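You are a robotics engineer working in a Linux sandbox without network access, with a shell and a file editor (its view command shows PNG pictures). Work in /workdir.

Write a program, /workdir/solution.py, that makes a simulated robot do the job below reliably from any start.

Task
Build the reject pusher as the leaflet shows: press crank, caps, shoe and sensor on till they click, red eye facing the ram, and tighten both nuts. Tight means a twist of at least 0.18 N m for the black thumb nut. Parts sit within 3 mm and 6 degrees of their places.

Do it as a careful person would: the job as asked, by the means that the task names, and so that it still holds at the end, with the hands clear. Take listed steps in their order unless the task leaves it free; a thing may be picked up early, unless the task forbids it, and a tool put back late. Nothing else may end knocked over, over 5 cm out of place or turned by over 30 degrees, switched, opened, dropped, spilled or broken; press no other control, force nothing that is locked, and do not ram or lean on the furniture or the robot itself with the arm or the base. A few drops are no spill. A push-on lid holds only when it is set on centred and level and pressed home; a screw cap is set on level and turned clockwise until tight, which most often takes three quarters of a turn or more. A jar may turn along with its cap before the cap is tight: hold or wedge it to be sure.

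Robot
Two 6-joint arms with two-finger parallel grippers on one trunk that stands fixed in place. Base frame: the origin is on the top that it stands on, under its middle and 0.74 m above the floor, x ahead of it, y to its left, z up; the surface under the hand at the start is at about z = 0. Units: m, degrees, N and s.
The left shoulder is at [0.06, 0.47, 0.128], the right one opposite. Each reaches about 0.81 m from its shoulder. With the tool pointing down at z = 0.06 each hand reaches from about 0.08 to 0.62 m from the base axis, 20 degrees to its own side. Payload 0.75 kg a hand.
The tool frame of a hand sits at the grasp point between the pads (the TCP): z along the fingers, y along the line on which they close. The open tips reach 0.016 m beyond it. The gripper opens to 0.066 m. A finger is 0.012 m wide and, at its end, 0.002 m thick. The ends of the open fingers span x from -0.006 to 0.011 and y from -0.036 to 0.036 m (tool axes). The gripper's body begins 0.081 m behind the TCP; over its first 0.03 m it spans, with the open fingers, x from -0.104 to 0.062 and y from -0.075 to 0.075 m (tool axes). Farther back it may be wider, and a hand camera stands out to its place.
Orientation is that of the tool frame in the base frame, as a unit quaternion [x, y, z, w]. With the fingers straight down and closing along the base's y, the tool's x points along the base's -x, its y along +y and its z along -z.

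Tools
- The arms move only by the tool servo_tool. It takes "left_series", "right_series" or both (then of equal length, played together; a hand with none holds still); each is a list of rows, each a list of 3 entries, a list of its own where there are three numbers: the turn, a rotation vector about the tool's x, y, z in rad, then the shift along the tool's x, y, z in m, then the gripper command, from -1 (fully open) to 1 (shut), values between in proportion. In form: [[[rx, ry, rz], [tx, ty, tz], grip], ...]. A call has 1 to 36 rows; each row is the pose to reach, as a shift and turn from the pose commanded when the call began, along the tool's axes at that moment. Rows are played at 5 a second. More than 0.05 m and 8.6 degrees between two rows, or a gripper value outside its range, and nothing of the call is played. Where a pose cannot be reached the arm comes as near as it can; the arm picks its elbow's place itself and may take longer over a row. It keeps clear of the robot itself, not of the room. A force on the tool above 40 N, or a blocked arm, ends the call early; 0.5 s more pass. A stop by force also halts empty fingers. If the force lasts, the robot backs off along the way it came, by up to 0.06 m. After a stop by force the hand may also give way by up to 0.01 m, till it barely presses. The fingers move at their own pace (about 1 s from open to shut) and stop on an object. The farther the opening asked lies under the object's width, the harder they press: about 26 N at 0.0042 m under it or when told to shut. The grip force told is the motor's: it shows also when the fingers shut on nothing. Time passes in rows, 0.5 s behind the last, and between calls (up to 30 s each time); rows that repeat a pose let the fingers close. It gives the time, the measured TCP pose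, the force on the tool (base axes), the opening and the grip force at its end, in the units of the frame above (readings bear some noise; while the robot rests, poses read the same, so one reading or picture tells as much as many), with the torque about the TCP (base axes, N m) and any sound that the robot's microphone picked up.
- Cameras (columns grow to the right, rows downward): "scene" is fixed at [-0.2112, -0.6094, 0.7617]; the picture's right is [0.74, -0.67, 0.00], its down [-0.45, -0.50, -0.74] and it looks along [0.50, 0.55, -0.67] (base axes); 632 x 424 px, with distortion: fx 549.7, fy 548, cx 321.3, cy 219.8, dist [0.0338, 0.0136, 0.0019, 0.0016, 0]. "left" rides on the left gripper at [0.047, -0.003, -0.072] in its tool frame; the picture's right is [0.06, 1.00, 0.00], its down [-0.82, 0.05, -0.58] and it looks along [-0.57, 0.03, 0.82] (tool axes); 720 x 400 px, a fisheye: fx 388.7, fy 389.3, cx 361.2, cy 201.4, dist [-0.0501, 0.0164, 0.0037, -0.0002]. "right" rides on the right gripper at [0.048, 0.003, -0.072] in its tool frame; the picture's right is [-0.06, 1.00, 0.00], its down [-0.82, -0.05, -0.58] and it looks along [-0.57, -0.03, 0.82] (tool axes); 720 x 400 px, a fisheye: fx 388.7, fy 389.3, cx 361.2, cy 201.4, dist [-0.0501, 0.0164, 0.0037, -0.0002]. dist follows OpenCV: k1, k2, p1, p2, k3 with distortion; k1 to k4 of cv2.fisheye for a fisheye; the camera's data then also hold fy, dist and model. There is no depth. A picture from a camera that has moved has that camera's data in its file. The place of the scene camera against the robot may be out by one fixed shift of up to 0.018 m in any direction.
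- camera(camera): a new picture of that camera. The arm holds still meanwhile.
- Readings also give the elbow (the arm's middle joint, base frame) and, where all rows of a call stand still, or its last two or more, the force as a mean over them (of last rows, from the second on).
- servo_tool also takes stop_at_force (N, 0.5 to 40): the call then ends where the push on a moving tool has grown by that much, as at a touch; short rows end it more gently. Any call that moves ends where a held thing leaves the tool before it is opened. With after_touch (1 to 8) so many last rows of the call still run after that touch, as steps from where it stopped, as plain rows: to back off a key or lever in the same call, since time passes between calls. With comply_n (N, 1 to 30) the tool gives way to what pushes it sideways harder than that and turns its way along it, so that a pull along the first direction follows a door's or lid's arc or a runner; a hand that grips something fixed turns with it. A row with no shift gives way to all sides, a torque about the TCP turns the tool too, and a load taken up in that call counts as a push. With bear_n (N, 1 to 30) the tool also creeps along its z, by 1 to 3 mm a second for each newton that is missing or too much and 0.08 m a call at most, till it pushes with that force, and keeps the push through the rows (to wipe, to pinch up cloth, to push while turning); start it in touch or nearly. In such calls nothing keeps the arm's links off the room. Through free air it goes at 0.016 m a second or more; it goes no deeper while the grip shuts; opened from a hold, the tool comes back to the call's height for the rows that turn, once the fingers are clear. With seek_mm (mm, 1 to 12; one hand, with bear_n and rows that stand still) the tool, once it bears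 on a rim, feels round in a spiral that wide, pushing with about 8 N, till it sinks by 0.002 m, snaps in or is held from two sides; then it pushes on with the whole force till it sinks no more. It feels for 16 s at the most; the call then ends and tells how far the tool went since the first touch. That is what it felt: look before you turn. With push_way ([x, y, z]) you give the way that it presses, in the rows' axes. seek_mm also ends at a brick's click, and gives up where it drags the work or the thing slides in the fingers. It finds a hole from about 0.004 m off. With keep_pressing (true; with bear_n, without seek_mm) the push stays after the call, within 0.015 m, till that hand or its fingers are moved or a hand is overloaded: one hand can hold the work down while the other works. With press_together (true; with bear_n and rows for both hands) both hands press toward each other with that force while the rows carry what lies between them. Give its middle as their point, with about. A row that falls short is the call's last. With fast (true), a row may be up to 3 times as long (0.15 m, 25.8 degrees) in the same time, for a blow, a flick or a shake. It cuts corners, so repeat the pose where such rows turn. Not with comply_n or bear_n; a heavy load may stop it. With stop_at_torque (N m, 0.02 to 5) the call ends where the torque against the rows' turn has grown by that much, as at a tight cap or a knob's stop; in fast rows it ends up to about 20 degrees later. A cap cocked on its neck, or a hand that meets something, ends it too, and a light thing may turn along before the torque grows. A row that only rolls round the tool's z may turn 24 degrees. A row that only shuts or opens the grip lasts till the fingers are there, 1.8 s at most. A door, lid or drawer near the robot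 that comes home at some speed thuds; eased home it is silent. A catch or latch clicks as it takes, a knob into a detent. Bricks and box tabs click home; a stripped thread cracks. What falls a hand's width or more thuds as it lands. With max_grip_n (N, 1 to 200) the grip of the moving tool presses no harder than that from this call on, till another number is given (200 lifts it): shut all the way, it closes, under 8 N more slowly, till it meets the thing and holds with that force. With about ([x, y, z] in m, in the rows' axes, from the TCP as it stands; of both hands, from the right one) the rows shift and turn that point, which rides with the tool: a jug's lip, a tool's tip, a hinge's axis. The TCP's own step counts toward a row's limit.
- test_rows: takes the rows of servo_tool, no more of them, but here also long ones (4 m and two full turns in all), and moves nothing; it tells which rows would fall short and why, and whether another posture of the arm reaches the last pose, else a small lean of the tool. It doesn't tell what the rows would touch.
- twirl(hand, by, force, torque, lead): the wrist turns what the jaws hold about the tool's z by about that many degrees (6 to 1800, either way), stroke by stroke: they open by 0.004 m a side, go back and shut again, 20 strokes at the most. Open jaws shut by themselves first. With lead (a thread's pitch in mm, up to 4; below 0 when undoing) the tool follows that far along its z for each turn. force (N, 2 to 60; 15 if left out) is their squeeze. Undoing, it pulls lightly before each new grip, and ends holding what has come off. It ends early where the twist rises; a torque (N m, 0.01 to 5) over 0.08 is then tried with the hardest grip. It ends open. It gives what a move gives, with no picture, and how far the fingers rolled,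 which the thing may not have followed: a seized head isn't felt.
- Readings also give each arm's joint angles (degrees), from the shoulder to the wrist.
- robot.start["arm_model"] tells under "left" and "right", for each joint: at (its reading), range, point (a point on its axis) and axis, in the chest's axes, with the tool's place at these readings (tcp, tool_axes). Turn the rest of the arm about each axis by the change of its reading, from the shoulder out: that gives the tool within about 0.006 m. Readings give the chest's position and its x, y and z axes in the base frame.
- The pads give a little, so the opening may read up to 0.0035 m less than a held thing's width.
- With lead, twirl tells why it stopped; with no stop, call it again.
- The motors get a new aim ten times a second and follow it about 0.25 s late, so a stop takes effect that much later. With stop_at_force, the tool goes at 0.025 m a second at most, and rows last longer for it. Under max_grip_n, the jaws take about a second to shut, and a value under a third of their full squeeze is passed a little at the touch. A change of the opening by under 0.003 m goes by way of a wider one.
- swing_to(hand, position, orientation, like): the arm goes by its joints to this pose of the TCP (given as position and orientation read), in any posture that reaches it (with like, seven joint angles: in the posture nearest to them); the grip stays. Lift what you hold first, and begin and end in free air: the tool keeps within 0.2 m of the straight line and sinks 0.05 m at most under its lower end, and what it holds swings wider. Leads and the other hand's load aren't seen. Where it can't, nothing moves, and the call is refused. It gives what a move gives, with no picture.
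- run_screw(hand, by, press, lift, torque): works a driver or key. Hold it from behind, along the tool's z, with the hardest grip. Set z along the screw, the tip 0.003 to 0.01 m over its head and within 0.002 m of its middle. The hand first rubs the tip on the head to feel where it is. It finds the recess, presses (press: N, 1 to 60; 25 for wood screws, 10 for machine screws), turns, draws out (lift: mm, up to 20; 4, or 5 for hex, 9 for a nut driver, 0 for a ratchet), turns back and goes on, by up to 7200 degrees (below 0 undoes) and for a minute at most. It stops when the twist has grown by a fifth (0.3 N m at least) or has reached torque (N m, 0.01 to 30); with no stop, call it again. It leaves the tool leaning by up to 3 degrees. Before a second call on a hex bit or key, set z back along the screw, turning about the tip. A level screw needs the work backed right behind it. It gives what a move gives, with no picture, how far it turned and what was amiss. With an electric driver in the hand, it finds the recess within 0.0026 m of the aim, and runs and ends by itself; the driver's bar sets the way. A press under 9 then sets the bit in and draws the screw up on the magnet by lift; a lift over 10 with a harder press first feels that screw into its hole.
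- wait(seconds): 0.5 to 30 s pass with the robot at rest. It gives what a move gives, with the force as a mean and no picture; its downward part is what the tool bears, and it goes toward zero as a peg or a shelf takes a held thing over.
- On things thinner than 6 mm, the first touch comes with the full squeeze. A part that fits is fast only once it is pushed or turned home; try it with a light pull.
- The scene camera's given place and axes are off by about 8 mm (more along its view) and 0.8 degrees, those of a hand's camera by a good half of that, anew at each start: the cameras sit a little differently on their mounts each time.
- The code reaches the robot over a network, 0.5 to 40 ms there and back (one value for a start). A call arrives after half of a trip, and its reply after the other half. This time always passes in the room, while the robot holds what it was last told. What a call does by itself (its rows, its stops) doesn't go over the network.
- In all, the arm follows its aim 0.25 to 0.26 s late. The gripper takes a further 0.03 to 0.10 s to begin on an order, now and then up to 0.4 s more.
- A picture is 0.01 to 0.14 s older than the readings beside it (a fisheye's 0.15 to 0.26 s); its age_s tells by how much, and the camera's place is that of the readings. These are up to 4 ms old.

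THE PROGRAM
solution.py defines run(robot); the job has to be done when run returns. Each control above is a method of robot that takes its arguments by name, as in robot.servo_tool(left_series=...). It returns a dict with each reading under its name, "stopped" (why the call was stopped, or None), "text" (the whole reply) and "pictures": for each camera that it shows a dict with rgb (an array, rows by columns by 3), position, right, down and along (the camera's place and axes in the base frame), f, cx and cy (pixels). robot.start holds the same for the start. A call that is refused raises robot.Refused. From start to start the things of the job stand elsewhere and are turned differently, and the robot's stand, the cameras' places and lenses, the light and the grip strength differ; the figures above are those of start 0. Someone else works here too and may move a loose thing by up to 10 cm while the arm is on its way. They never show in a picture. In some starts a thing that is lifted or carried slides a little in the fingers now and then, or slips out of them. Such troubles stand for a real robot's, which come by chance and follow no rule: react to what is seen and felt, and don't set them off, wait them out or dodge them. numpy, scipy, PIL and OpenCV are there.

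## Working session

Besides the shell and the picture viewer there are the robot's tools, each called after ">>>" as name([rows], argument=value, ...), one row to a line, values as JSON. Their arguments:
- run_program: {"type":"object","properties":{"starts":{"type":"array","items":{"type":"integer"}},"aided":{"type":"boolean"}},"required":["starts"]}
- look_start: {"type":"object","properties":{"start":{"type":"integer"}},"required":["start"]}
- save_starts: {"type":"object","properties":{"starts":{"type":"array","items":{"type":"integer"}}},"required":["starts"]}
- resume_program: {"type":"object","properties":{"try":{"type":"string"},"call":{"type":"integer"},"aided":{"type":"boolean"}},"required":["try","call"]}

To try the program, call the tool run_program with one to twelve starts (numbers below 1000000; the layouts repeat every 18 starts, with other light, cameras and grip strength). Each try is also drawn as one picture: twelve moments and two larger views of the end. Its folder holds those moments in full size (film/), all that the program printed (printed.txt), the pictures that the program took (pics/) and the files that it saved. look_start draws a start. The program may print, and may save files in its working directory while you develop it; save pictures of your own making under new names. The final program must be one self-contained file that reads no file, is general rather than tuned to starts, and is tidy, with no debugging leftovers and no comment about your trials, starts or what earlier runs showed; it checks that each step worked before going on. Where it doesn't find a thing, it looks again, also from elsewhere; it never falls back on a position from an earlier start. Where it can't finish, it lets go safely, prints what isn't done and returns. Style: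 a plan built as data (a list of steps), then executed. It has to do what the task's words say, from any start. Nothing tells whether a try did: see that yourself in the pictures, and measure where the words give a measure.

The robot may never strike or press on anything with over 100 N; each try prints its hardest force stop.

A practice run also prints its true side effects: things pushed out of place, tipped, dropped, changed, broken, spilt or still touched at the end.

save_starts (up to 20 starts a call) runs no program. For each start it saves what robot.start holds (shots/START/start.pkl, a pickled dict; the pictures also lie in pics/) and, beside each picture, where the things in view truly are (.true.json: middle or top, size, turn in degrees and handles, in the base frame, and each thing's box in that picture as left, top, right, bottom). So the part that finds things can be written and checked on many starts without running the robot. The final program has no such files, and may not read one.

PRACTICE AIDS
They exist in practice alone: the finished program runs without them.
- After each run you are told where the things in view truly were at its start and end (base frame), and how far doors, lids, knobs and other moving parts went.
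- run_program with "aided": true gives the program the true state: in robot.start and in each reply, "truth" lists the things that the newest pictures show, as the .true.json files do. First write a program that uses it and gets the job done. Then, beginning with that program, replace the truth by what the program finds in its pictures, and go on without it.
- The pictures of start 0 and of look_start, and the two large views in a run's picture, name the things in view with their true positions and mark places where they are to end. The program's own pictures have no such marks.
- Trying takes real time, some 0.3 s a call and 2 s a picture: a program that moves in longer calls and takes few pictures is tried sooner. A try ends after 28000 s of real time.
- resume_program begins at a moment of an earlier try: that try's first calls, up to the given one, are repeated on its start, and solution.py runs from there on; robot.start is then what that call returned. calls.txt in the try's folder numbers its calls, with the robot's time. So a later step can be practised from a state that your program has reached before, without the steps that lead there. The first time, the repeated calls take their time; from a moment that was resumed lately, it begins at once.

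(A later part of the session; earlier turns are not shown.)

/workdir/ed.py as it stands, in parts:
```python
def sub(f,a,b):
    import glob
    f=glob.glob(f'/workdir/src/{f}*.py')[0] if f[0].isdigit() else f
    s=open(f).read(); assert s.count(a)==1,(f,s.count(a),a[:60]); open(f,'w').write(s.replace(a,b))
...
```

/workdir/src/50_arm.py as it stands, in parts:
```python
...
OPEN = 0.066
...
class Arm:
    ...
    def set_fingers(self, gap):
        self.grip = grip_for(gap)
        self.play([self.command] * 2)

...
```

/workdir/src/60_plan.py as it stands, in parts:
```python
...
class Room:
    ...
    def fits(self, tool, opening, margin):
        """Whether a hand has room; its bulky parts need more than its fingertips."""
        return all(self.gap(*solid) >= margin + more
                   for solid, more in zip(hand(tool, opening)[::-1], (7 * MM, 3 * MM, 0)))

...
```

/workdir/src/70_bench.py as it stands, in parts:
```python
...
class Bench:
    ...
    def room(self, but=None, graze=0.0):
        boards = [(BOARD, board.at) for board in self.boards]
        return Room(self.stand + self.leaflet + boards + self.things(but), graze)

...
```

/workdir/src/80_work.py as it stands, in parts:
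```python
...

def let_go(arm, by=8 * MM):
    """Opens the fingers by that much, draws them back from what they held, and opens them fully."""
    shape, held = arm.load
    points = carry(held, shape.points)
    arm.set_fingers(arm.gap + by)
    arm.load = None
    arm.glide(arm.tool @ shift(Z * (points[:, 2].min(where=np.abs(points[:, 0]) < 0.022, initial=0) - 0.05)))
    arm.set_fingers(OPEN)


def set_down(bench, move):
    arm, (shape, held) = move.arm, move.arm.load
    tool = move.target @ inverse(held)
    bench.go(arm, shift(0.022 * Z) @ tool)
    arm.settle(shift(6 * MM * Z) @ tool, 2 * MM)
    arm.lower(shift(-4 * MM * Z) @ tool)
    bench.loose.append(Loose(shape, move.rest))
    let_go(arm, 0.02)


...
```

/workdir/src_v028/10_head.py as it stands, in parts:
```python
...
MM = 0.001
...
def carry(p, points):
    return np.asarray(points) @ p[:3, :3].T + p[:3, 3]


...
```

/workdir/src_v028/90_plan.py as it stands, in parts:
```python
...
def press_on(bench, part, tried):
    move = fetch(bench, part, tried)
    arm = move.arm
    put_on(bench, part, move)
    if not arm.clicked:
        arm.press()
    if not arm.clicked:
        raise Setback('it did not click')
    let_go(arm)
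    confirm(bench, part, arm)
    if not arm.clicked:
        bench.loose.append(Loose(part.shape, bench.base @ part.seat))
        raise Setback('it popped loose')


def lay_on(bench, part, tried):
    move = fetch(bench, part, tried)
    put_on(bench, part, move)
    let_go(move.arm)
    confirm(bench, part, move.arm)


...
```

View /workdir/v/a.png

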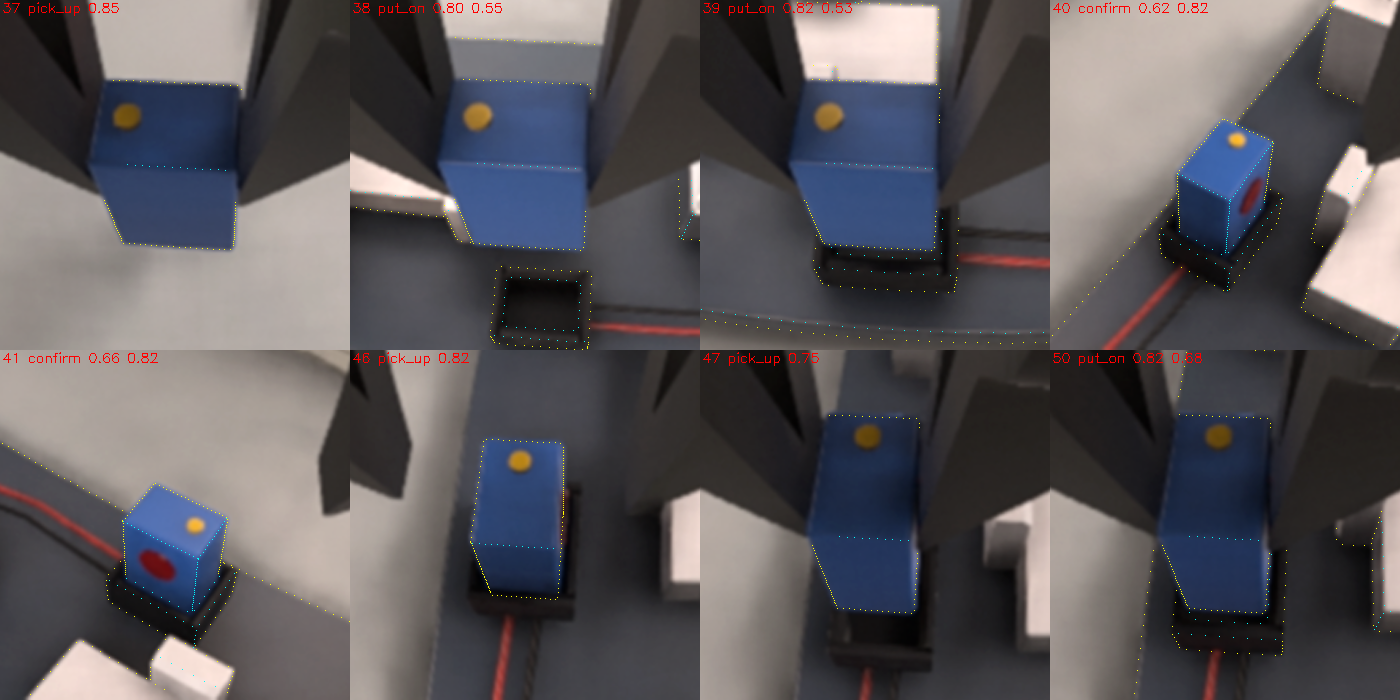

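```bash
cd /workdir && cat src/60_plan.py src/70_bench.py; grep -l "pop" runs/0{2[4-9],3*}_*/log.txt | tr '\n' ' '
```

```text
# ---------------------------------------------------------------- planning grips and paths

HALF_WIDTH = 0.59        # the hands stay within the robot's own width
CRUISE = 0.09            # fingertips and loads travel above this height
STEEPEST = 56 * DEG      # the most that a hand may tilt near the table
STEADY_ELBOW = 57 * DEG  # with its elbow bent less, an arm moves less exactly


class Room:
    """The solids that a hand and its load have to keep clear of, less what they may be grazed by."""

    def __init__(self, solids, graze=0.0):
        self.graze = graze
        self.solids = [(shape, inverse(at), carry(at, shape.points)) for shape, at in solids]
        self.boxes = np.array([(points.min(0), points.max(0)) for _, _, points in self.solids]).reshape(-1, 2, 3)

    def gap(self, shape, at):
        """How near a solid comes to the others, the table or the sides; 0.02 at the most."""
        points = carry(at, shape.points)
        low, high = points.min(0) - 0.02, points.max(0) + 0.02
        least = min(0.02, points[:, 2].min(), HALF_WIDTH - np.abs(points[:, 1]).max())
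        for k in np.flatnonzero(np.all((self.boxes[:, 0] < high) & (self.boxes[:, 1] > low), 1)):
            if least < 0:
                break
            other, into, edges = self.solids[k]
            edges = edges[np.all((edges > low) & (edges < high), 1)]
            least = min(least, self.graze + other.gap(carry(into, points)).min(),
                        self.graze + shape.gap(carry(inverse(at), edges)).min(initial=1))
        return least

    def fits(self, tool, opening, margin):
        """Whether a hand has room; its bulky parts need more than its fingertips."""
        return all(self.gap(*solid) >= margin + more
                   for solid, more in zip(hand(tool, opening)[::-1], (7 * MM, 3 * MM, 0)))

    def free_spots(self):
        """Points of the bare table, and how much room there is around each for the fingers and the palm."""
        spots = np.array(list(product(np.arange(0.06, 0.47, 0.025), np.arange(-0.45, 0.46, 0.025), [0])))
        low, high = [np.min([shape.gap(carry(into, spots + height * Z)) for shape, into, _ in self.solids], 0)
                     for height in (0.005, 0.13)]
        return spots[low > 0.03], np.minimum(low, high - 0.06)[low > 0.03]


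@dataclass
class Move:
    """How a part gets from where it lies to a target."""
    arm: Arm
    grip: Grip
    opening: float
    target: np.ndarray = None
    seat: np.ndarray = None  # the target in the base's frame, where it is the part's seat
    rest: np.ndarray = None  # how the part settles from a target on the table


def drawn_back(shape, grip, by):
    """The grip moved back along the fingers, till their tips are that far clear of the part around them."""
    points = carry(inverse(grip.at), shape.points)
    return grip.at @ shift(Z * (points[np.abs(points[:, 0]) < 0.022, 2].min() - 0.016 - by))


def slant(tool):
    """The cost of a hand's tilt."""
    return (np.arccos(min(-tool[2, 2], 1)) / (25 * DEG)) ** 2 if -tool[2, 2] > np.cos(STEEPEST) else np.inf


def effort(arm, shape, grip, at):
    """How awkward it is to take or leave a part at a pose; infinite where the arm can't."""
    tool = at @ grip.at
    if slant(tool) == np.inf or (strain := arm.strain(tool)) == np.inf:
        return np.inf
    strains = strain, arm.strain(at @ drawn_back(shape, grip, 6 * MM)), arm.strain(shift(0.026 * Z) @ tool)
    return 0.5 * max(strains) + slant(tool)


def has_room(room, shape, grip, at, opening, margin):
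    """Whether the hand can come in at that opening and close."""
    tools = [at @ grip.at, at @ drawn_back(shape, grip, -4 * MM), at @ drawn_back(shape, grip, 12 * MM)]
    return (all(room.fits(tool, opening, margin) for tool in tools)
            and all(room.fits(tools[0], gap, margin) for gap in (grip.width, (grip.width + opening) / 2)))


def ways_to_take(arms, room, part, at, shunned=()):
    """The moves that can pick a part up, as yet without targets, each with its cost; the cheapest first."""
    found = []
    options = [(effort(arm, part.shape, grip, at) + grip.cost
                + sum(ramp(norm(untwist(inverse(grip.at) @ bad.at)), 0.7, 0) for bad in shunned), arm, grip)
               for arm, grip in product(arms, part.grips)]
    for cost, arm, grip in sorted(options, key=lambda option: option[0]):
        if cost == np.inf or len(found) >= 150:
            break
        for more, margin, price in ((20, 2.4, 0), (20, 0.6, 0.3), (10, 2.4, 0.5), (8, 0.6, 1.2)):
            opening = min(OPEN, grip.width + more * MM)
            if (has_room(room, part.shape, grip, at, opening, margin * MM)
                    and not arm.shies([at @ drawn_back(part.shape, grip, 0.025), at @ grip.at], opening)):
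                found.append((cost + price, Move(arm, grip, opening)))
                break
    return sorted(found, key=lambda option: option[0])


def way_to_seat(takes, room, part, base, nearest):
    """The cheapest of the moves that can bring the part to its seat, if any can."""
    options = []
    for (cost, move), twin in product(takes, part.twins):
        seat = part.seat @ turn(Z * twin * DEG)
        steady = move.arm is nearest or move.arm.solve(base @ seat @ move.grip.at)[2] > STEADY_ELBOW
        if steady and not move.grip.spare:
            looks_away = (seat @ move.grip.at)[:2, 0] @ -seat[:2, 3] / 0.25
            options.append((cost + looks_away + 1.5 * effort(move.arm, part.shape, move.grip, base @ seat), move, seat))
    options = sorted((option for option in options if option[0] < np.inf), key=lambda option: option[0])
    for margin, (_, move, seat) in product((2 * MM, 0.6 * MM), options[:200]):
        if has_room(room, part.shape, move.grip, base @ seat, min(OPEN, move.grip.width + 7 * MM), margin):
            return replace(move, target=base @ seat, seat=seat)
    return None


def laying(part, grip, up):
    """The pose in which a grip can leave the part on a bare table, and that in which it settles with that side up."""
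    back = -grip.at[:3, 2]
    up = max((carry(turn(Z * twin * DEG), up) for twin in part.twins), key=back.dot)
    tip = np.clip(between(up, back) - 30 * DEG, 0, part.topple)
    if between(up, back) - tip > STEEPEST:
        return None
    at = part.shape.laid(carry(turn(unit(swing(up, back)) * tip), up), 0, 0 * Z)
    if not has_room(Room([]), part.shape, grip, at, min(OPEN, grip.width + 0.02), 0.3 * MM):
        return None
    return at, part.shape.stood(turned(at, swing(at[:3, :3] @ up, Z)), 0 * Z)


def way_to_spot(takes, room, part, up, taker, near, leads_on=bool):
    """A move that sets the part down with that side up, where the next arm can take it by a grip that leads on."""
    @cache
    def is_sequel(grip):
        if up[2] > 0.99:
            return leads_on(grip)
        ways = (laying(part, grip, better) for better in part.stands if better[2] > up[2] + 0.5)
        return any(slant(at @ grip.at) < 3.5 for at, _ in filter(None, ways))

    def works(arm, grip, at, most, margin):
        return (effort(arm, part.shape, grip, at) < most
                and has_room(room, part.shape, grip, at, min(OPEN, grip.width + 0.02), margin))

    spots, around = room.free_spots()
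    reach = norm(spots[:, :2] - taker.shoulder[:2], axis=1)
    prices = (25 * np.maximum(np.abs(reach - 0.39) - 0.08, 0) + 2 * np.abs(norm(spots - near, axis=1) - 0.05)
              + 1.5 * ramp(around, part.shape.radius + 0.04, 0.03) + ramp(spots[:, 0], 0.14, 0.06))
    layings = [(cost, move, *poses) for cost, move in takes if (poses := laying(part, move.grip, up))]
    layings.sort(key=lambda option: option[0] + slant(option[2] @ option[1].grip.at))
    options = []
    for (cost, move, at, rest), yaw in product(layings[:12], ALL_ROUND[::2]):
        foot, poses = move.arm.shoulder * [1, 1, 0], turn(Z * yaw * DEG) @ [at, rest]
        radii = np.round(norm(spots - foot, axis=1) / 0.02) * 0.02
        for radius in set(radii[radii < 0.7]):
            total = cost + effort(move.arm, part.shape, move.grip, shift(foot + radius * X) @ poses[0])
            options += [(total + prices[k], move, poses, spots[k]) for k in np.flatnonzero(radii == radius)
                        if total < np.inf]
    for _, move, poses, spot in sorted(options, key=lambda option: option[0])[:2500]:
        target, rest = shift(spot) @ turn(Z * heading(spot - move.arm.shoulder)) @ poses
        if (room.gap(part.shape, shift(0.012 * Z) @ rest) > 0.011
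                and works(move.arm, move.grip, target, np.inf, 0.3 * MM)
                and any(works(taker, grip, rest, 3.8, 1.5 * MM) for grip in filter(is_sequel, part.grips))):
            return replace(move, target=target, rest=rest)
    return None


def way_through(arm, room, goal):
    """Joint angles that take the hand and its load over everything to a pose."""
    def solids(joints):
        tool = arm.forward(joints)
        return hand(tool, arm.gap) + ([(arm.load[0], tool @ arm.load[1])] if arm.load else [])

    def gap(joints):
        return min(arm.berth(arm.forward(joints)), *[room.gap(*solid) for solid in solids(joints)])

    def raised(joints, height):
        for _ in range(2):
            lowest = min(carry(at, shape.points)[:, 2].min() for shape, at in solids(joints))
            joints = arm.nearest(shift(Z * max(height - lowest, 0)) @ arm.forward(joints))
        return joints

    def is_clear(joints, needed):
        """Near either end of the way, no more room is asked than there is at that end."""
        here = arm.forward(joints)[:3, 3]
        return gap(joints) >= min(needed, *[min(there, 0.7 * there) - 1 * MM + 0.2 * max(norm(here - point) - 0.05, 0)
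                                            for there, point in ends])

    start, end = arm.joints + arm.offsets, arm.nearest(goal)
    ends = [(gap(joints), arm.forward(joints)[:3, 3]) for joints in (start, end)]
    home = arm.solve(arm.home)
    first, last = [np.r_[joints[0], home[1:5], joints[5]] for joints in (start, end)]
    at_home = [np.r_[home[:5], joints[5]] for joints in (start, end)]
    detours = [], [first], [last], [first, last], at_home, [first, *at_home], [*at_home, last]
    for wary, needed, via, height in product((True, False), (0.012, 0.004), detours, (CRUISE, 0.16, 0)):
        path = arm.sweep([start, raised(start, height), *via, raised(end, height), end])
        if (all(is_clear(joints, needed) for joints in path)
                and not (wary and arm.shies([arm.forward(joints) for joints in path], arm.gap))):
            return path
    raise Setback(f'the {arm.side} arm has no free way')


def viewpoints(arm, room, point, distance, count, variety):
    """Tool poses from which the camera sees a point from well apart, in an easy order. Each variety gives others."""
    def is_hidden(tool):
        eye = (tool @ arm.mount)[:3, 3]
        return any(shape.hides(carry(into, eye), carry(into, [point + 0.03 * unit(eye - point)]))
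                   for shape, into, _ in room.solids)

    aim, dice = turn(-Y * 19 * DEG)[:3, 2], np.random.default_rng(variety)
    options = []
    for yaw, pitch, roll, farther in product(ALL_ROUND, (-15, 0, -30, 20), (0, -22, 22), (0, 0.05, 0.11)):
        axes = turn(Z * yaw * DEG) @ turn(Y * pitch * DEG) @ turn(X * roll * DEG) @ DOWN
        tool = shift(point) @ axes @ shift(-arm.mount[:3, 3] - aim * (distance + farther))
        cost = 0.3 * arm.strain(tool) + abs(pitch + 15) / 60 + abs(roll) / 90 + farther * 10
        if cost < np.inf and tool[2, 3] > 0.075:
            options.append((cost + dice.uniform(0, 0.3 * variety), tool, axes[:3, :3] @ aim))
    chosen = []
    while options and len(chosen) < count:
        options.sort(key=lambda option: -option[0] - sum(4 * ramp(option[2] @ ray, 0.72, 1) for _, _, ray in chosen))
        while options:
            option = options.pop()
            if room.fits(option[1], OPEN, 0.012) and not is_hidden(option[1]) and not arm.shies([option[1]], OPEN):
                chosen.append(option)
                break
    tools = sorted((tool for _, tool, _ in chosen), key=lambda tool: arm.solve(tool)[5])
    return tools[::-1] if arm.joints[5] > 0 else tools


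# ---------------------------------------------------------------- knowing the bench

# Where the left hand looks round from (x, y), and its headings there; the right one mirrors it.
LOOKOUTS = {(0.34, 0.39): (-60, 15), (0.28, 0.20): (100, 60, 15, -30, -85, -140, -175, -210), (0.18, 0.15): (-195, -50)}


@dataclass(eq=False)
class Loose:
    """Where a loose thing was last seen."""
    shape: Shape
    at: np.ndarray


class Bench:
    """The arms, and what they have seen of the things on the table."""

    def __init__(self, robot):
        self.arms = [Arm(robot, 'left'), Arm(robot, 'right')]
        self.stand = [(MAST, pose())] + [(ARM_FOOT, shift(arm.shoulder * [1, 1, 0])) for arm in self.arms]
        self.leaflet, self.boards, self.base = [], [], None
        self.loose, self.mistaken = [], []
        self.mounted = ()     # the names of the parts that sit in their places
        self.threaded = None  # the nut that is on its stud but not yet tight
        self.free_run = 0.0   # how far that nut may still be spun without care
        self.stale = True     # whether the table has to be looked over
        self.surveys = 0
        self.retries = 0      # of the step in hand

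    def assembly(self, but=None):
        if self.base is None:
            return []
        parts = [part for part in (*map(PARTS.get, self.mounted), self.threaded) if part not in (None, but)]
        return [(BASE, self.base), (MOTOR, self.base)] + [(part.shape, self.base @ part.seat) for part in parts]

    def things(self, but=None):
        return self.assembly(but) + [(item.shape, item.at) for item in self.loose if item is not but]

    def room(self, but=None, graze=0.0):
        boards = [(BOARD, board.at) for board in self.boards]
        return Room(self.stand + self.leaflet + boards + self.things(but), graze)

    def nearest_arm(self, point):
        return min(self.arms, key=lambda arm: norm(point - arm.shoulder))

    def park(self, arm):
        if norm(arm.tool[:3, 3] - arm.home[:3, 3]) > 0.06:
            arm.follow(way_through(arm, self.room(), arm.home))

    def go(self, arm, goal):
        """Takes a hand to a pose, with the other one out of its way."""
        self.park(self.arms[arm is self.arms[0]])
        arm.follow(way_through(arm, self.room(), goal))

    def shoot(self, arm, tool):
        """A picture from a pose, with its arm and that arm's joint readings."""
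        self.go(arm, tool)
        view = arm.look()
        view.block(arm.carried)
        return arm, arm.joints, view

    def look_round(self):
        """Pictures of the whole table, from other places than the time before."""
        height, aside = ((0.25, 0), (0.22, -20), (0.27, 15))[self.surveys % 3]
        self.surveys += 1
        return [self.shoot(arm, shift([x, y * arm.sign, height]) @ turn(Z * (yaw + aside) * arm.sign * DEG) @ DOWN)
                for arm in self.arms for (x, y), yaws in LOOKOUTS.items() for yaw in yaws]

    def look_at(self, arm, point, distance, count):
        return [self.shoot(arm, tool) for tool in viewpoints(arm, self.room(), point, distance, count, self.retries)]

    def calibrate(self, shots):
        """Finds the joint offsets and the base's pose with which all pictures of the base agree."""
        sights = []
        for arm, joints, view in shots:
            if share_shown(BASE, self.base, view) > 0.45 and (found := sight_base(BASE, self.base, view)).score > 0.42:
                spread = np.linalg.inv(found.firmness / 9 + leeway(9, 50)) + np.linalg.inv(leeway(0.15, 0.5))
                weights = np.linalg.cholesky(np.linalg.inv(spread)).T
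                sights.append((arm, joints, arm.mount @ inverse(view.place) @ found.at, weights))
        if any(sum(sight[0] is arm for sight in sights) < 2 for arm in self.arms):
            raise Setback('the base was seen too seldom')

        def unpack(values):
            return dict(zip(self.arms, values[3:].reshape(2, 6))), self.base @ twist([0, 0, *values[:3], 0])

        def misses(values):
            offsets, base = unpack(values)
            return np.concatenate([values[3:] / (3 * DEG)] + [
                weights @ untwist(inverse(base) @ arm.forward(joints + offsets[arm]) @ seen)
                for arm, joints, seen, weights in sights])

        start = np.r_[0, 0, 0, self.arms[0].offsets, self.arms[1].offsets]
        offsets, self.base = unpack(least_squares(misses, start, loss='soft_l1', x_scale=0.03, ftol=1e-5).x)
        for arm, joints, view in shots:
            arm.offsets = offsets[arm]
            view.place = arm.forward(joints + arm.offsets) @ arm.mount

    def search(self, shape, views, count):
        """The likeliest poses of so many things of a shape: on the table, or else on the base."""
        over_base = self.base[:2, 3] + [[-0.16], [0.16]]
        found, chosen = [], []
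        for area, floor in ((TABLE, 0.004), (over_base, 0.02), (over_base, 0.05)):
            places = spots(shape, views, 16 if area is TABLE else 4, area=area, floor=floor)
            for rests, spot in (*product(([Z], shape.rests), places[:count + 3]), *product([[Z]], places[count + 3:])):
                result = identify(shape, spot[:3, 3], views, 12, self.things(), heading(spot[:3, 0]), rests)
                middle = carry(result.at, shape.middle)
                result.score *= 0.6 ** sum(item.shape is shape and norm(carry(item.at, shape.middle) - middle) < 0.02
                                           for item in self.mistaken)
                found.append((result.score, middle, result.at))
                chosen = []
                for score, middle, at in sorted(found, key=lambda item: -item[0]):
                    if score > 0.25 and all(norm(middle - other) > 1.3 * shape.radius for _, other, _ in chosen):
                        chosen.append((score, middle, at))
                weakest = chosen[count - 1][0] if len(chosen) >= count else 0
                if weakest > 0.62:
                    break
            if weakest > 0.5:
                break
        return [at for _, _, at in chosen[:count]]

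    def take_stock(self, views):
        """Finds the boards and the parts that still lie loose."""
        for view in views:
            view.block(self.stand + self.leaflet + self.assembly()[2:])
        self.loose = []
        self.boards = [Loose(BOARD, at) for at in find_boards(views)]
        wanted = Counter(part.shape for part in PARTS.values())
        wanted -= Counter(shape for shape, _ in self.assembly() + self.arms[0].carried + self.arms[1].carried)
        for shape, count in wanted.items():
            self.loose += [Loose(shape, at) for at in self.search(shape, views, count)]

    def survey(self, calibrate=False):
        shots = self.look_round()
        self.base = find_base(built(self.mounted), [view for *_, view in shots])
        if calibrate:
            self.calibrate(shots)
        self.leaflet = [find_leaflet([view for *_, view in shots])]
        for arm in self.arms[::-1]:
            shots += self.look_at(arm, carry(self.base, 0.035 * Z), 0.2, 4)
        if calibrate:
            self.calibrate(shots)
        self.take_stock([view for *_, view in shots])
        self.stale = False

    def inspect(self, item):
        """Looks at a loose part from near by, to learn just how it and its neighbours lie."""
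        shape = item.shape
        middle = carry(item.at, shape.middle)
        foot = np.r_[middle[:2], max(carry(item.at, shape.points)[:, 2].min(), 0)]
        arm = self.nearest_arm(middle)
        views = [view for *_, view in self.look_at(arm, middle, 0.135 + 0.6 * shape.radius, 3)]
        near = [(other, at) for other, at in self.things(item) if norm(at[:3, 3] - middle) < other.radius + 0.12]
        found = identify(shape, foot, views, 30, near, heading(item.at[:3, 0]))
        if found.score < 0.4:
            self.mistaken.append(item)
            raise Lost('it is not where it was seen')
        item.at = found.at
        for other in self.loose + self.boards:
            if other is not item and norm(other.at[:3, 3] - middle) < other.shape.radius + 0.08:
                found = fit(other.shape, other.at, views, leeway(1, 3), 16, [(shape, item.at)])
                if found.score > 0.5 and found.count > 50:
                    other.at = found.at

    def sight_load(self, arm):
        """Takes a picture, and mends the pose of what the hand holds."""
        view = arm.look()
        for shape, at in arm.carried:
            slid = leeway([0.5, 2.5, 0.5], [1.2, 0.5, 1.2], arm.load[1])
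            tipped = [arm.tool @ turned(arm.load[1], Y * angle * DEG, PAD) for angle in (-8, -4, 4, 8)]
            found = refit(shape, at, view, leeway(0.25, 0.5), 24, if_moved=slid, guesses=tipped)
            if found.score < 0.2:
                raise Setback('it cannot be made out in the hand')
            if shape is CRANK:  # it may also have spun, which only its pin shows
                found = max(fit(shape, found.at @ turn(Z * angle * DEG), [view], leeway([0.02, 0.02, 5], 0.02), 4)
                            for angle in range(-12, 13, 4))
            arm.load = shape, inverse(arm.tool) @ found.at
        return view

    def mend_base(self, view, in_the_way):
        found = refit(built(self.mounted), self.base, view, leeway(0.3, 3), 45, in_the_way + [(MOTOR, self.base)])
        if found.score < 0.36:
            raise Lost('the base is not where it was seen')
        self.base = found.at

    def sight(self, arm):
        """Takes a picture, and mends the poses of the load and the base."""
        view = self.sight_load(arm)
        self.mend_base(view, arm.carried)

    def measure(self, arm, part):
        """Looks from two sides at a part on or just over its seat. Gives its fit in the base's frame."""
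        point = carry(self.base @ part.seat, part.shape.middle)
        views = [view for *_, view in self.look_at(arm, point, 0.14 + 0.6 * part.shape.radius, 2)]
        for view in views:
            self.mend_base(view, [(part.shape, self.base @ part.seat)])
            view.place = inverse(self.base) @ view.place
        guesses = [shift(Z * height) @ part.seat @ turn(Z * yaw * DEG)
                   for height in np.arange(0, part.entry, 4 * MM) for yaw in {0, 180} - set(part.twins[1:])]
        return max((fit(part.shape, at, views, leeway(1, 3), 12, [(built(self.mounted), pose())]) for at in guesses),
                   key=lambda found: found.score * (1 if part.twins[1:] else 1 + marked(part.shape, found.at, views)))


runs/024_start1/log.txt runs/024_start16/log.txt runs/024_start7/log.txt runs/024_start8/log.txt runs/025_start36/log.txt runs/031_start69/log.txt 
```

```bash
cd /workdir && for r in 024_start1 024_start16 024_start7 024_start8 025_start36; do echo == $r; grep -n -B3 "heard.*pop" runs/$r/log.txt | sed -E 's/ +/ /g' | cut -c1-140 | head -12; done
```

```text
== 024_start1
27-[103|224s|p40] lower from [-0. 0.1 13.8]
28-[108|232s|p40] ~ heard: snap
29-[108|232s|p40] lowered; left [-0.2 -0.4 2. ] F [5.3, -9.4, 13.2]
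30:[109|234s|p40] ~ heard: pop
--
38-[131|287s|p46] refit SENSOR 0.85 n118 [ 0. -0. 0. 0.3 0. 0. ]
39-[134|290s|p47] refit SENSOR 0.72 n118 [ 0. -0. 0.1 -0.1 0.1 0. ]
40-[136|293s|p47] ~ heard: snap
41:[137|294s|p47] ~ heard: pop
== 024_start16
604-[1050|1354s|p149] lowered; left [-0.2 1.2 2. ] F [0.0, 3.6, 10.1]
605-[1051|1355s|p149] ~ heard: snap
606-[1051|1355s|p149] push 12 z 74.8 [2.8, 6.2, 18.7]
607:[1052|1357s|p149] ~ heard: pop
== 024_start7
299-[642|1068s|p130] lower from [-0. -0. 11.8]
300-[647|1075s|p130] ~ heard: snap
301-[647|1075s|p130] lowered; left [-0.1 1. 3.7] F [5.7, 13.5, 12.3]
302:[648|1077s|p130] ~ heard: pop
== 024_start8
300-[711|1242s|p157] lower from [-0.1 0.4 13.1]
301-[716|1250s|p157] ~ heard: snap
302-[716|1250s|p157] lowered; left [ 0.8 -1. 0.6] F [0.6, -0.2, 8.3]
303:[717|1251s|p157] ~ heard: pop
== 025_start36
356-[736|1168s|p141] ~ right hand out of reach, approached as far as the arm can: row 1 (row 1: the arm can't take that pose from this postu
357-[736|1168s|p141] PRINT ram cap: the right arm fell short
358-[736|1168s|p141] free_hands
359:[738|1171s|p141] ~ heard: pop
```

```bash
cd /workdir && cp -r src src_v031 && cat ed.py && python3 - <<'E'
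from ed import *
sub('80','''def let_go(arm, by=8 * MM):
    """Opens the fingers by that much, draws them back from what they held, and opens them fully."""
    shape, held = arm.load
    points = carry(held, shape.points)
    arm.set_fingers(arm.gap + by)
''','''def let_go(bench, arm, by=8 * MM):
    """Opens the fingers by that much, or more where there is room, draws them back, and opens them fully."""
    (shape, held), room = arm.load, bench.room()
    while by < 15 * MM and room.fits(arm.tool, min(arm.gap + by + 4 * MM, OPEN), 3 * MM):
        by += 4 * MM
    points = carry(held, shape.points)
    arm.set_fingers(arm.gap + by)
''')
sub('80','let_go(arm, 0.02)','let_go(bench, arm, 0.02)')
E
sed -i 's/let_go(arm)/let_go(bench, arm)/; s/let_go(move.arm)/let_go(bench, move.arm)/' src/90_plan.py; grep -n let_go src/*.py; cat src/20_shapes.py src/30_models.py
```

```text
def sub(f,a,b):
    import glob
    f=glob.glob(f'/workdir/src/{f}*.py')[0] if f[0].isdigit() else f
    s=open(f).read(); assert s.count(a)==1,(f,s.count(a),a[:60]); open(f,'w').write(s.replace(a,b))
def cut(f,a,b,new):
    """replace from the start of a up to (not including) b"""
    import glob
    f=glob.glob(f'/workdir/src/{f}*.py')[0] if f[0].isdigit() else f
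    s=open(f).read(); i=s.index(a); j=s.index(b,i+1) if b else len(s); open(f,'w').write(s[:i]+new+s[j:])
src/80_work.py:35:def let_go(bench, arm, by=8 * MM):
src/80_work.py:54:    let_go(bench, arm, 0.02)
src/90_plan.py:18:    let_go(bench, arm)
src/90_plan.py:28:    let_go(bench, move.arm)
src/90_plan.py:35:    let_go(bench, move.arm)
# ---------------------------------------------------------------- edge models

def circle(x, y, radius, corners=32):
    angles = np.arange(corners) * 2 * np.pi / corners
    return np.c_[x + radius * np.cos(angles), y + radius * np.sin(angles)]


def oblong(x0, x1, y0, y1):
    (x0, x1), (y0, y1) = sorted([x0, x1]), sorted([y0, y1])
    return np.array([[x0, y0], [x1, y0], [x1, y1], [x0, y1]], float)


def ring(outline, height):
    return np.c_[outline, np.full(len(outline), height)]


@dataclass
class Prism:
    """An anticlockwise outline raised from one height to another (mm)."""
    outline: np.ndarray
    low: float
    high: float
    paint: str
    holes: tuple = ()
    top: np.ndarray = None  # the upper outline, where it tapers
    pieces: tuple = ()      # its convex pieces, where the outline is not convex
    bevel: float = 0.0      # the radius to which its square edges are rounded
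    foot: bool = True       # whether its lower rim shows as an edge
    crown: bool = True      # whether its upper rim does

    def moved(self, at):
        """The same prism at an upright pose."""
        def move(outline):
            return outline @ at[:2, :2].T + at[:2, 3] / MM

        return replace(self, outline=move(self.outline), low=self.low + at[2, 3] / MM, high=self.high + at[2, 3] / MM,
                       holes=tuple(map(move, self.holes)), pieces=tuple(map(move, self.pieces)),
                       top=None if self.top is None else move(self.top))

    def walls(self, outline, stride=1):
        """The lower and the upper corners, and the normal of the wall that follows each."""
        lower = ring(outline, self.low)[::stride]
        upper = ring(outline if self.top is None else self.top, self.high)[::stride]
        return lower, upper, unit(np.cross(np.roll(lower, -1, 0) - lower, upper - lower))

    def edges(self, spacing):
        """Rows of point, direction, the normals of both faces, and whether the edge is rounded."""
        rows = []

        def add(a, b, first, second, rounded=False):
            count = max(1, int(norm(b - a) / spacing + 0.43))
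            for share in (np.arange(count) + 0.5) / count:
                rows.append(np.r_[(a + share * (b - a)) * MM, unit(b - a), first, second, rounded])

        lower, upper, normals = self.walls(self.outline)
        for k in range(len(lower)):
            add(lower[k], upper[k], normals[k - 1], normals[k], len(lower) > 8)
            if self.crown:
                add(upper[k - 1], upper[k], normals[k - 1], Z)
            if self.foot:
                add(lower[k - 1], lower[k], normals[k - 1], -Z)
        for hole in self.holes:
            lower, upper = ring(hole, self.low), ring(hole, self.high)
            for k in range(len(hole)):
                if self.crown:
                    add(upper[k - 1], upper[k], Z, Z)
                if self.foot:
                    add(lower[k], lower[k - 1], -Z, -Z)
        return np.array(rows)

    def hulls(self):
        """Each convex piece as planes (normal, distance)."""
        for piece in self.pieces or [self.outline]:
            lower, _, normals = self.walls(piece, max(1, len(piece) // 16))
            walls = np.c_[normals, np.sum(lower * normals, 1) * MM]
            yield np.vstack([walls, [0, 0, 1, self.high * MM], [0, 0, -1, -self.low * MM]])


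@dataclass
class Mark:
    """A round patch that tells how a part lies by being unlike the face near it, or like it (mm)."""
    centre: tuple
    normal: np.ndarray
    radii: tuple               # of a circle on the patch and of one on the face
    beside: tuple = (0, 0, 0)  # how far from the patch the second circle is centred
    alike: bool = False


class Shape:
    """A rigid thing made of prisms. Its rests are the directions in it that may point up."""

    def __init__(self, *prisms, spacing=2.0, marks=(), rests=(Z,)):
        self.prisms, self.marks, self.rests = prisms, marks, rests
        self.paint = prisms[0].paint
        rows = [prism.edges(spacing) for prism in prisms]
        self.paints = np.concatenate([[p.paint] * len(r) for p, r in zip(prisms, rows)])
        self.owners = np.concatenate([[k] * len(r) for k, r in enumerate(rows)])
        rows = np.vstack(rows)
        self.points, self.ways, self.first, self.second = np.split(rows[:, :12], 4, 1)
        self.rounded = rows[:, 12] > 0
        self.rims = np.all(self.first == self.second, 1)
        square = np.abs(np.sum(self.first * self.second, 1)) < 0.1
        self.bevels = np.array([prism.bevel * MM for prism in prisms])[self.owners] * square
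        hulls = [hull for prism in prisms for hull in prism.hulls()]
        self.planes = np.vstack(hulls)
        self.starts = np.cumsum([0] + [len(hull) for hull in hulls[:-1]])
        self.least, self.most = self.points.min(0), self.points.max(0)
        self.middle = (self.least + self.most) / 2
        self.radius = norm(self.points - self.middle, axis=1).max()

    def stood(self, at, foot):
        """The pose shifted till the shape's middle is over a point, and its foot at that point's height."""
        return shift(foot - np.r_[carry(at, self.middle)[:2], carry(at, self.points)[:, 2].min()]) @ at

    def laid(self, up, yaw, foot):
        """Its pose on a point with that direction up."""
        return self.stood(turn(Z * yaw) @ turn(swing(up + 1e-9 * X, Z)), foot)

    def hides(self, eye, points):
        """Which points lie behind the shape as seen from the eye (all in its own frame)."""
        rays = points - eye
        room = self.planes[:, 3] - 0.1 * MM - self.planes[:, :3] @ eye
        rate = rays @ self.planes[:, :3].T + 1e-12
        at = room / rate
        enter = np.maximum.reduceat(np.where(rate < 0, at, 0), self.starts, 1)
        leave = np.minimum.reduceat(np.where(rate > 0, at, np.inf), self.starts, 1)
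        return np.any((enter < leave) & (enter < 1), 1)

    def gap(self, points):
        """About how far the points lie outside the shape (in its own frame)."""
        outside = points @ self.planes[:, :3].T - self.planes[:, 3]
        return np.maximum.reduceat(outside, self.starts, 1).min(1)


# ---------------------------------------------------------------- drawings (mm)

def dee(x, radius, flat):
    return np.maximum(circle(x, 0, radius, 16), [-np.inf, -flat])


def pin(x, y, low, high):
    """A bright pin, whose lower half mirrors what it stands on."""
    outline = circle(x, y, 3.8, 24)
    return (Prism(outline, low, low + 7, 'mirror', foot=False, crown=False),
            Prism(outline, low + 7, high, 'grey', foot=False, bevel=0.7))


def cheek(x0, x1, y0, y1, high):
    """A white block beside the ram, with a lead-in on its inner side."""
    outline = oblong(x0, x1, y0, y1)
    return (Prism(outline, 14, high - 2.5, 'white', crown=False),
            Prism(outline, high - 2.5, high, 'white', top=oblong(x0, x1, y0 + np.sign(y0) * 1.8, y1), foot=False))


BASE = Shape(
    Prism(oblong(-140, 140, -60, 60), 3.5, 14, 'plate', bevel=1),
    Prism(oblong(-27.6, 100.25, -12.35, 12.35), 14, 27.9, 'white'),
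    Prism(oblong(-105.95, -60.15, -16, 16), 14, 35.2, 'steel', bevel=1.5),
    Prism(dee(-75, 3.85, 2.7), 35.2, 47.2, 'steel', foot=False),
    Prism(oblong(-33.2, -6.55, 30.9, 51.4), 14, 26.25, 'black', holes=(oblong(-30.2, -9.55, 33.9, 48.4),)),
    *[prism for side in (-1, 1) for prism in (
        *cheek(-7.85, 8.25, 12.7 * side, 20.1 * side, 39.1),
        *cheek(47.3, 77.45, 12.7 * side, 45.15 * side, 48.6),
        Prism(circle(62.45, 31.05 * side, 2.9, 16), 48.6, 66.7, 'steel', foot=False))],
    spacing=2.5)
ANY_TILT = [X * np.sin(tilt) + Z * np.cos(tilt) for tilt in np.linspace(0, np.pi, 7)]
SENSOR = Shape(Prism(oblong(-10, 10, -7, 7), 0, 31.9, 'blue', bevel=1),
               spacing=1, rests=(Z, X, -X, Y, -Y, -Z),
               marks=(Mark((5, 0, 32.6), Z, (0.7, 3.6)), Mark((0, -7.5, 22), -Y, (2, 7))))
CRANK = Shape(Prism(circle(0, 0, 30, 128), 0, 12, 'pink', holes=(dee(0, 4.1, 2.6),)),
              *pin(0, 18, 12, 28),
              spacing=1.5, rests=(Z, -Y, unit(0.3 * Y - Z)), marks=(Mark((0, 18, 23), Z, (2, 9)),))
RAM = Shape(Prism(oblong(-67, 67, -12.05, 12.05), 0, 19.8, 'green', bevel=1.1),
            *pin(-55, 0, 20, 36),
            Prism(oblong(49.1, 59.1, -5, 5), 19.8, 35.9, 'green', bevel=1, foot=False),
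            spacing=1.2, rests=(Z, Y, -Y),
            marks=(Mark((-55, 0, 35), Z, (2, 8), (25, 0, -15)), Mark((54, 0, 35), Z, (2, 8), (-25, 0, -15), True)))
BRIDGE = Shape(Prism(oblong(-15.05, 15.05, -45, 45), 0, 10, 'white', bevel=0.5,
                     holes=(circle(0, -31, 3.5), circle(0, 31, 3.5))),
               spacing=1.2, rests=(Z, X), marks=(Mark((0, -31, 10), Z, (1.5, 7)), Mark((0, 31, 10), Z, (1.5, 7))))
NUT = Shape(Prism(circle(0, 0, 13, 12), 5.1, 15.2, 'black', holes=(circle(0, 0, 3.1, 12),)),
            Prism(circle(0, 0, 7.3, 12), 0, 5.1, 'steel', holes=(circle(0, 0, 3.1, 12),), crown=False),
            spacing=1, rests=ANY_TILT, marks=(Mark((0, 0, 0), -Z, (5.2, 10)),))
LINK = Shape(Prism(oblong(-50, 50, -9, 9), 0, 8, 'purple', bevel=0.5,
                   holes=(circle(-40, 0, 4.5), circle(40, 0, 4.5))),
             spacing=1.2, rests=(Z, Y))
CAP = Shape(Prism(circle(0, 0, 9, 48), 0, 12.2, 'yellow', holes=(circle(0, 0, 4.1, 24),), crown=False),
            Prism(circle(0, 0, 9, 48), 11.9, 12.9, 'yellow', bevel=0.9, foot=False),
            spacing=1, rests=ANY_TILT, marks=(Mark((0, 0, 0), -Z, (2, 6.5)),))
SHOE_OUTLINE = np.array([(-19, -26), (19, -26), (19, -21), (4.15, 0), (19, 21), (19, 26), (-19, 26)])
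SHOE = Shape(Prism(SHOE_OUTLINE, 0, 20, 'pink', holes=(oblong(-12.25, -1.75, -5.25, 5.25),),
                   pieces=(SHOE_OUTLINE[:4], SHOE_OUTLINE[3:], oblong(-19, 4.15, -26, 26))),
             spacing=1.2, rests=(Z, X, -X, Y))
BOARD = Shape(Prism(oblong(-105, 105, -85, 85), 0, 8, 'wood', foot=False), spacing=5)
MOTOR = Shape(Prism(oblong(-138, -105, -12.5, 12.5), 14, 38, 'steel'), spacing=4)
MAST = Shape(Prism(circle(0, 0, 52, 16), 0, 45, 'steel'), Prism(circle(0, 0, 42, 16), 45, 110, 'black'),
             Prism(circle(0, 0, 25, 16), 110, 400, 'blue'), spacing=15)
ARM_FOOT = Shape(Prism(circle(0, 0, 78, 16), 0, 160, 'black'), spacing=10)


def leaflet(width):
    sides = -width / 2, width / 2
    return Shape(Prism(oblong(-3, 193, *sides), 0, 270, 'white', top=oblong(122, 145, *sides)), spacing=10)


@cache
def fingers(gap):
    """The tapering ends of both fingers in the tool frame, at an opening in mm."""
    return Shape(*[Prism(oblong(-18.2, 17.7, side * (gap / 2 + 4.65), side * (gap / 2 + 23)), -30.8, 15.8, 'black',
                         top=oblong(-1.3, 8.7, side * gap / 2, side * (gap / 2 + 1.6)), foot=False)
                   for side in (-1, 1)], spacing=1.5)


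@cache
def knuckles(gap):
    return Shape(*[Prism(oblong(-wide, wide, side * (gap / 2 + 4.65), side * (gap / 2 + 24)), low, high, 'black',
                         top=oblong(-slim, slim, side * (gap / 2 + 4.65), side * (gap / 2 + 24)))
                   for side in (-1, 1) for wide, slim, low, high in ((27, 20, -40, -30.8), (27, 27, -81, -40))],
                 spacing=6)


PALM = Shape(Prism(oblong(-27, 27, -75, 75), -111, -81, 'black'),
             Prism(oblong(27, 62, -12, 12), -90, -72, 'black', top=oblong(27, 52, -12, 12)),
             Prism(oblong(-108, -27, -28, 28), -140, -83, 'black', top=oblong(-100, -27, -28, 28)),
             Prism(circle(0, 0, 62, 8), -250, -125, 'black'), spacing=12)
```

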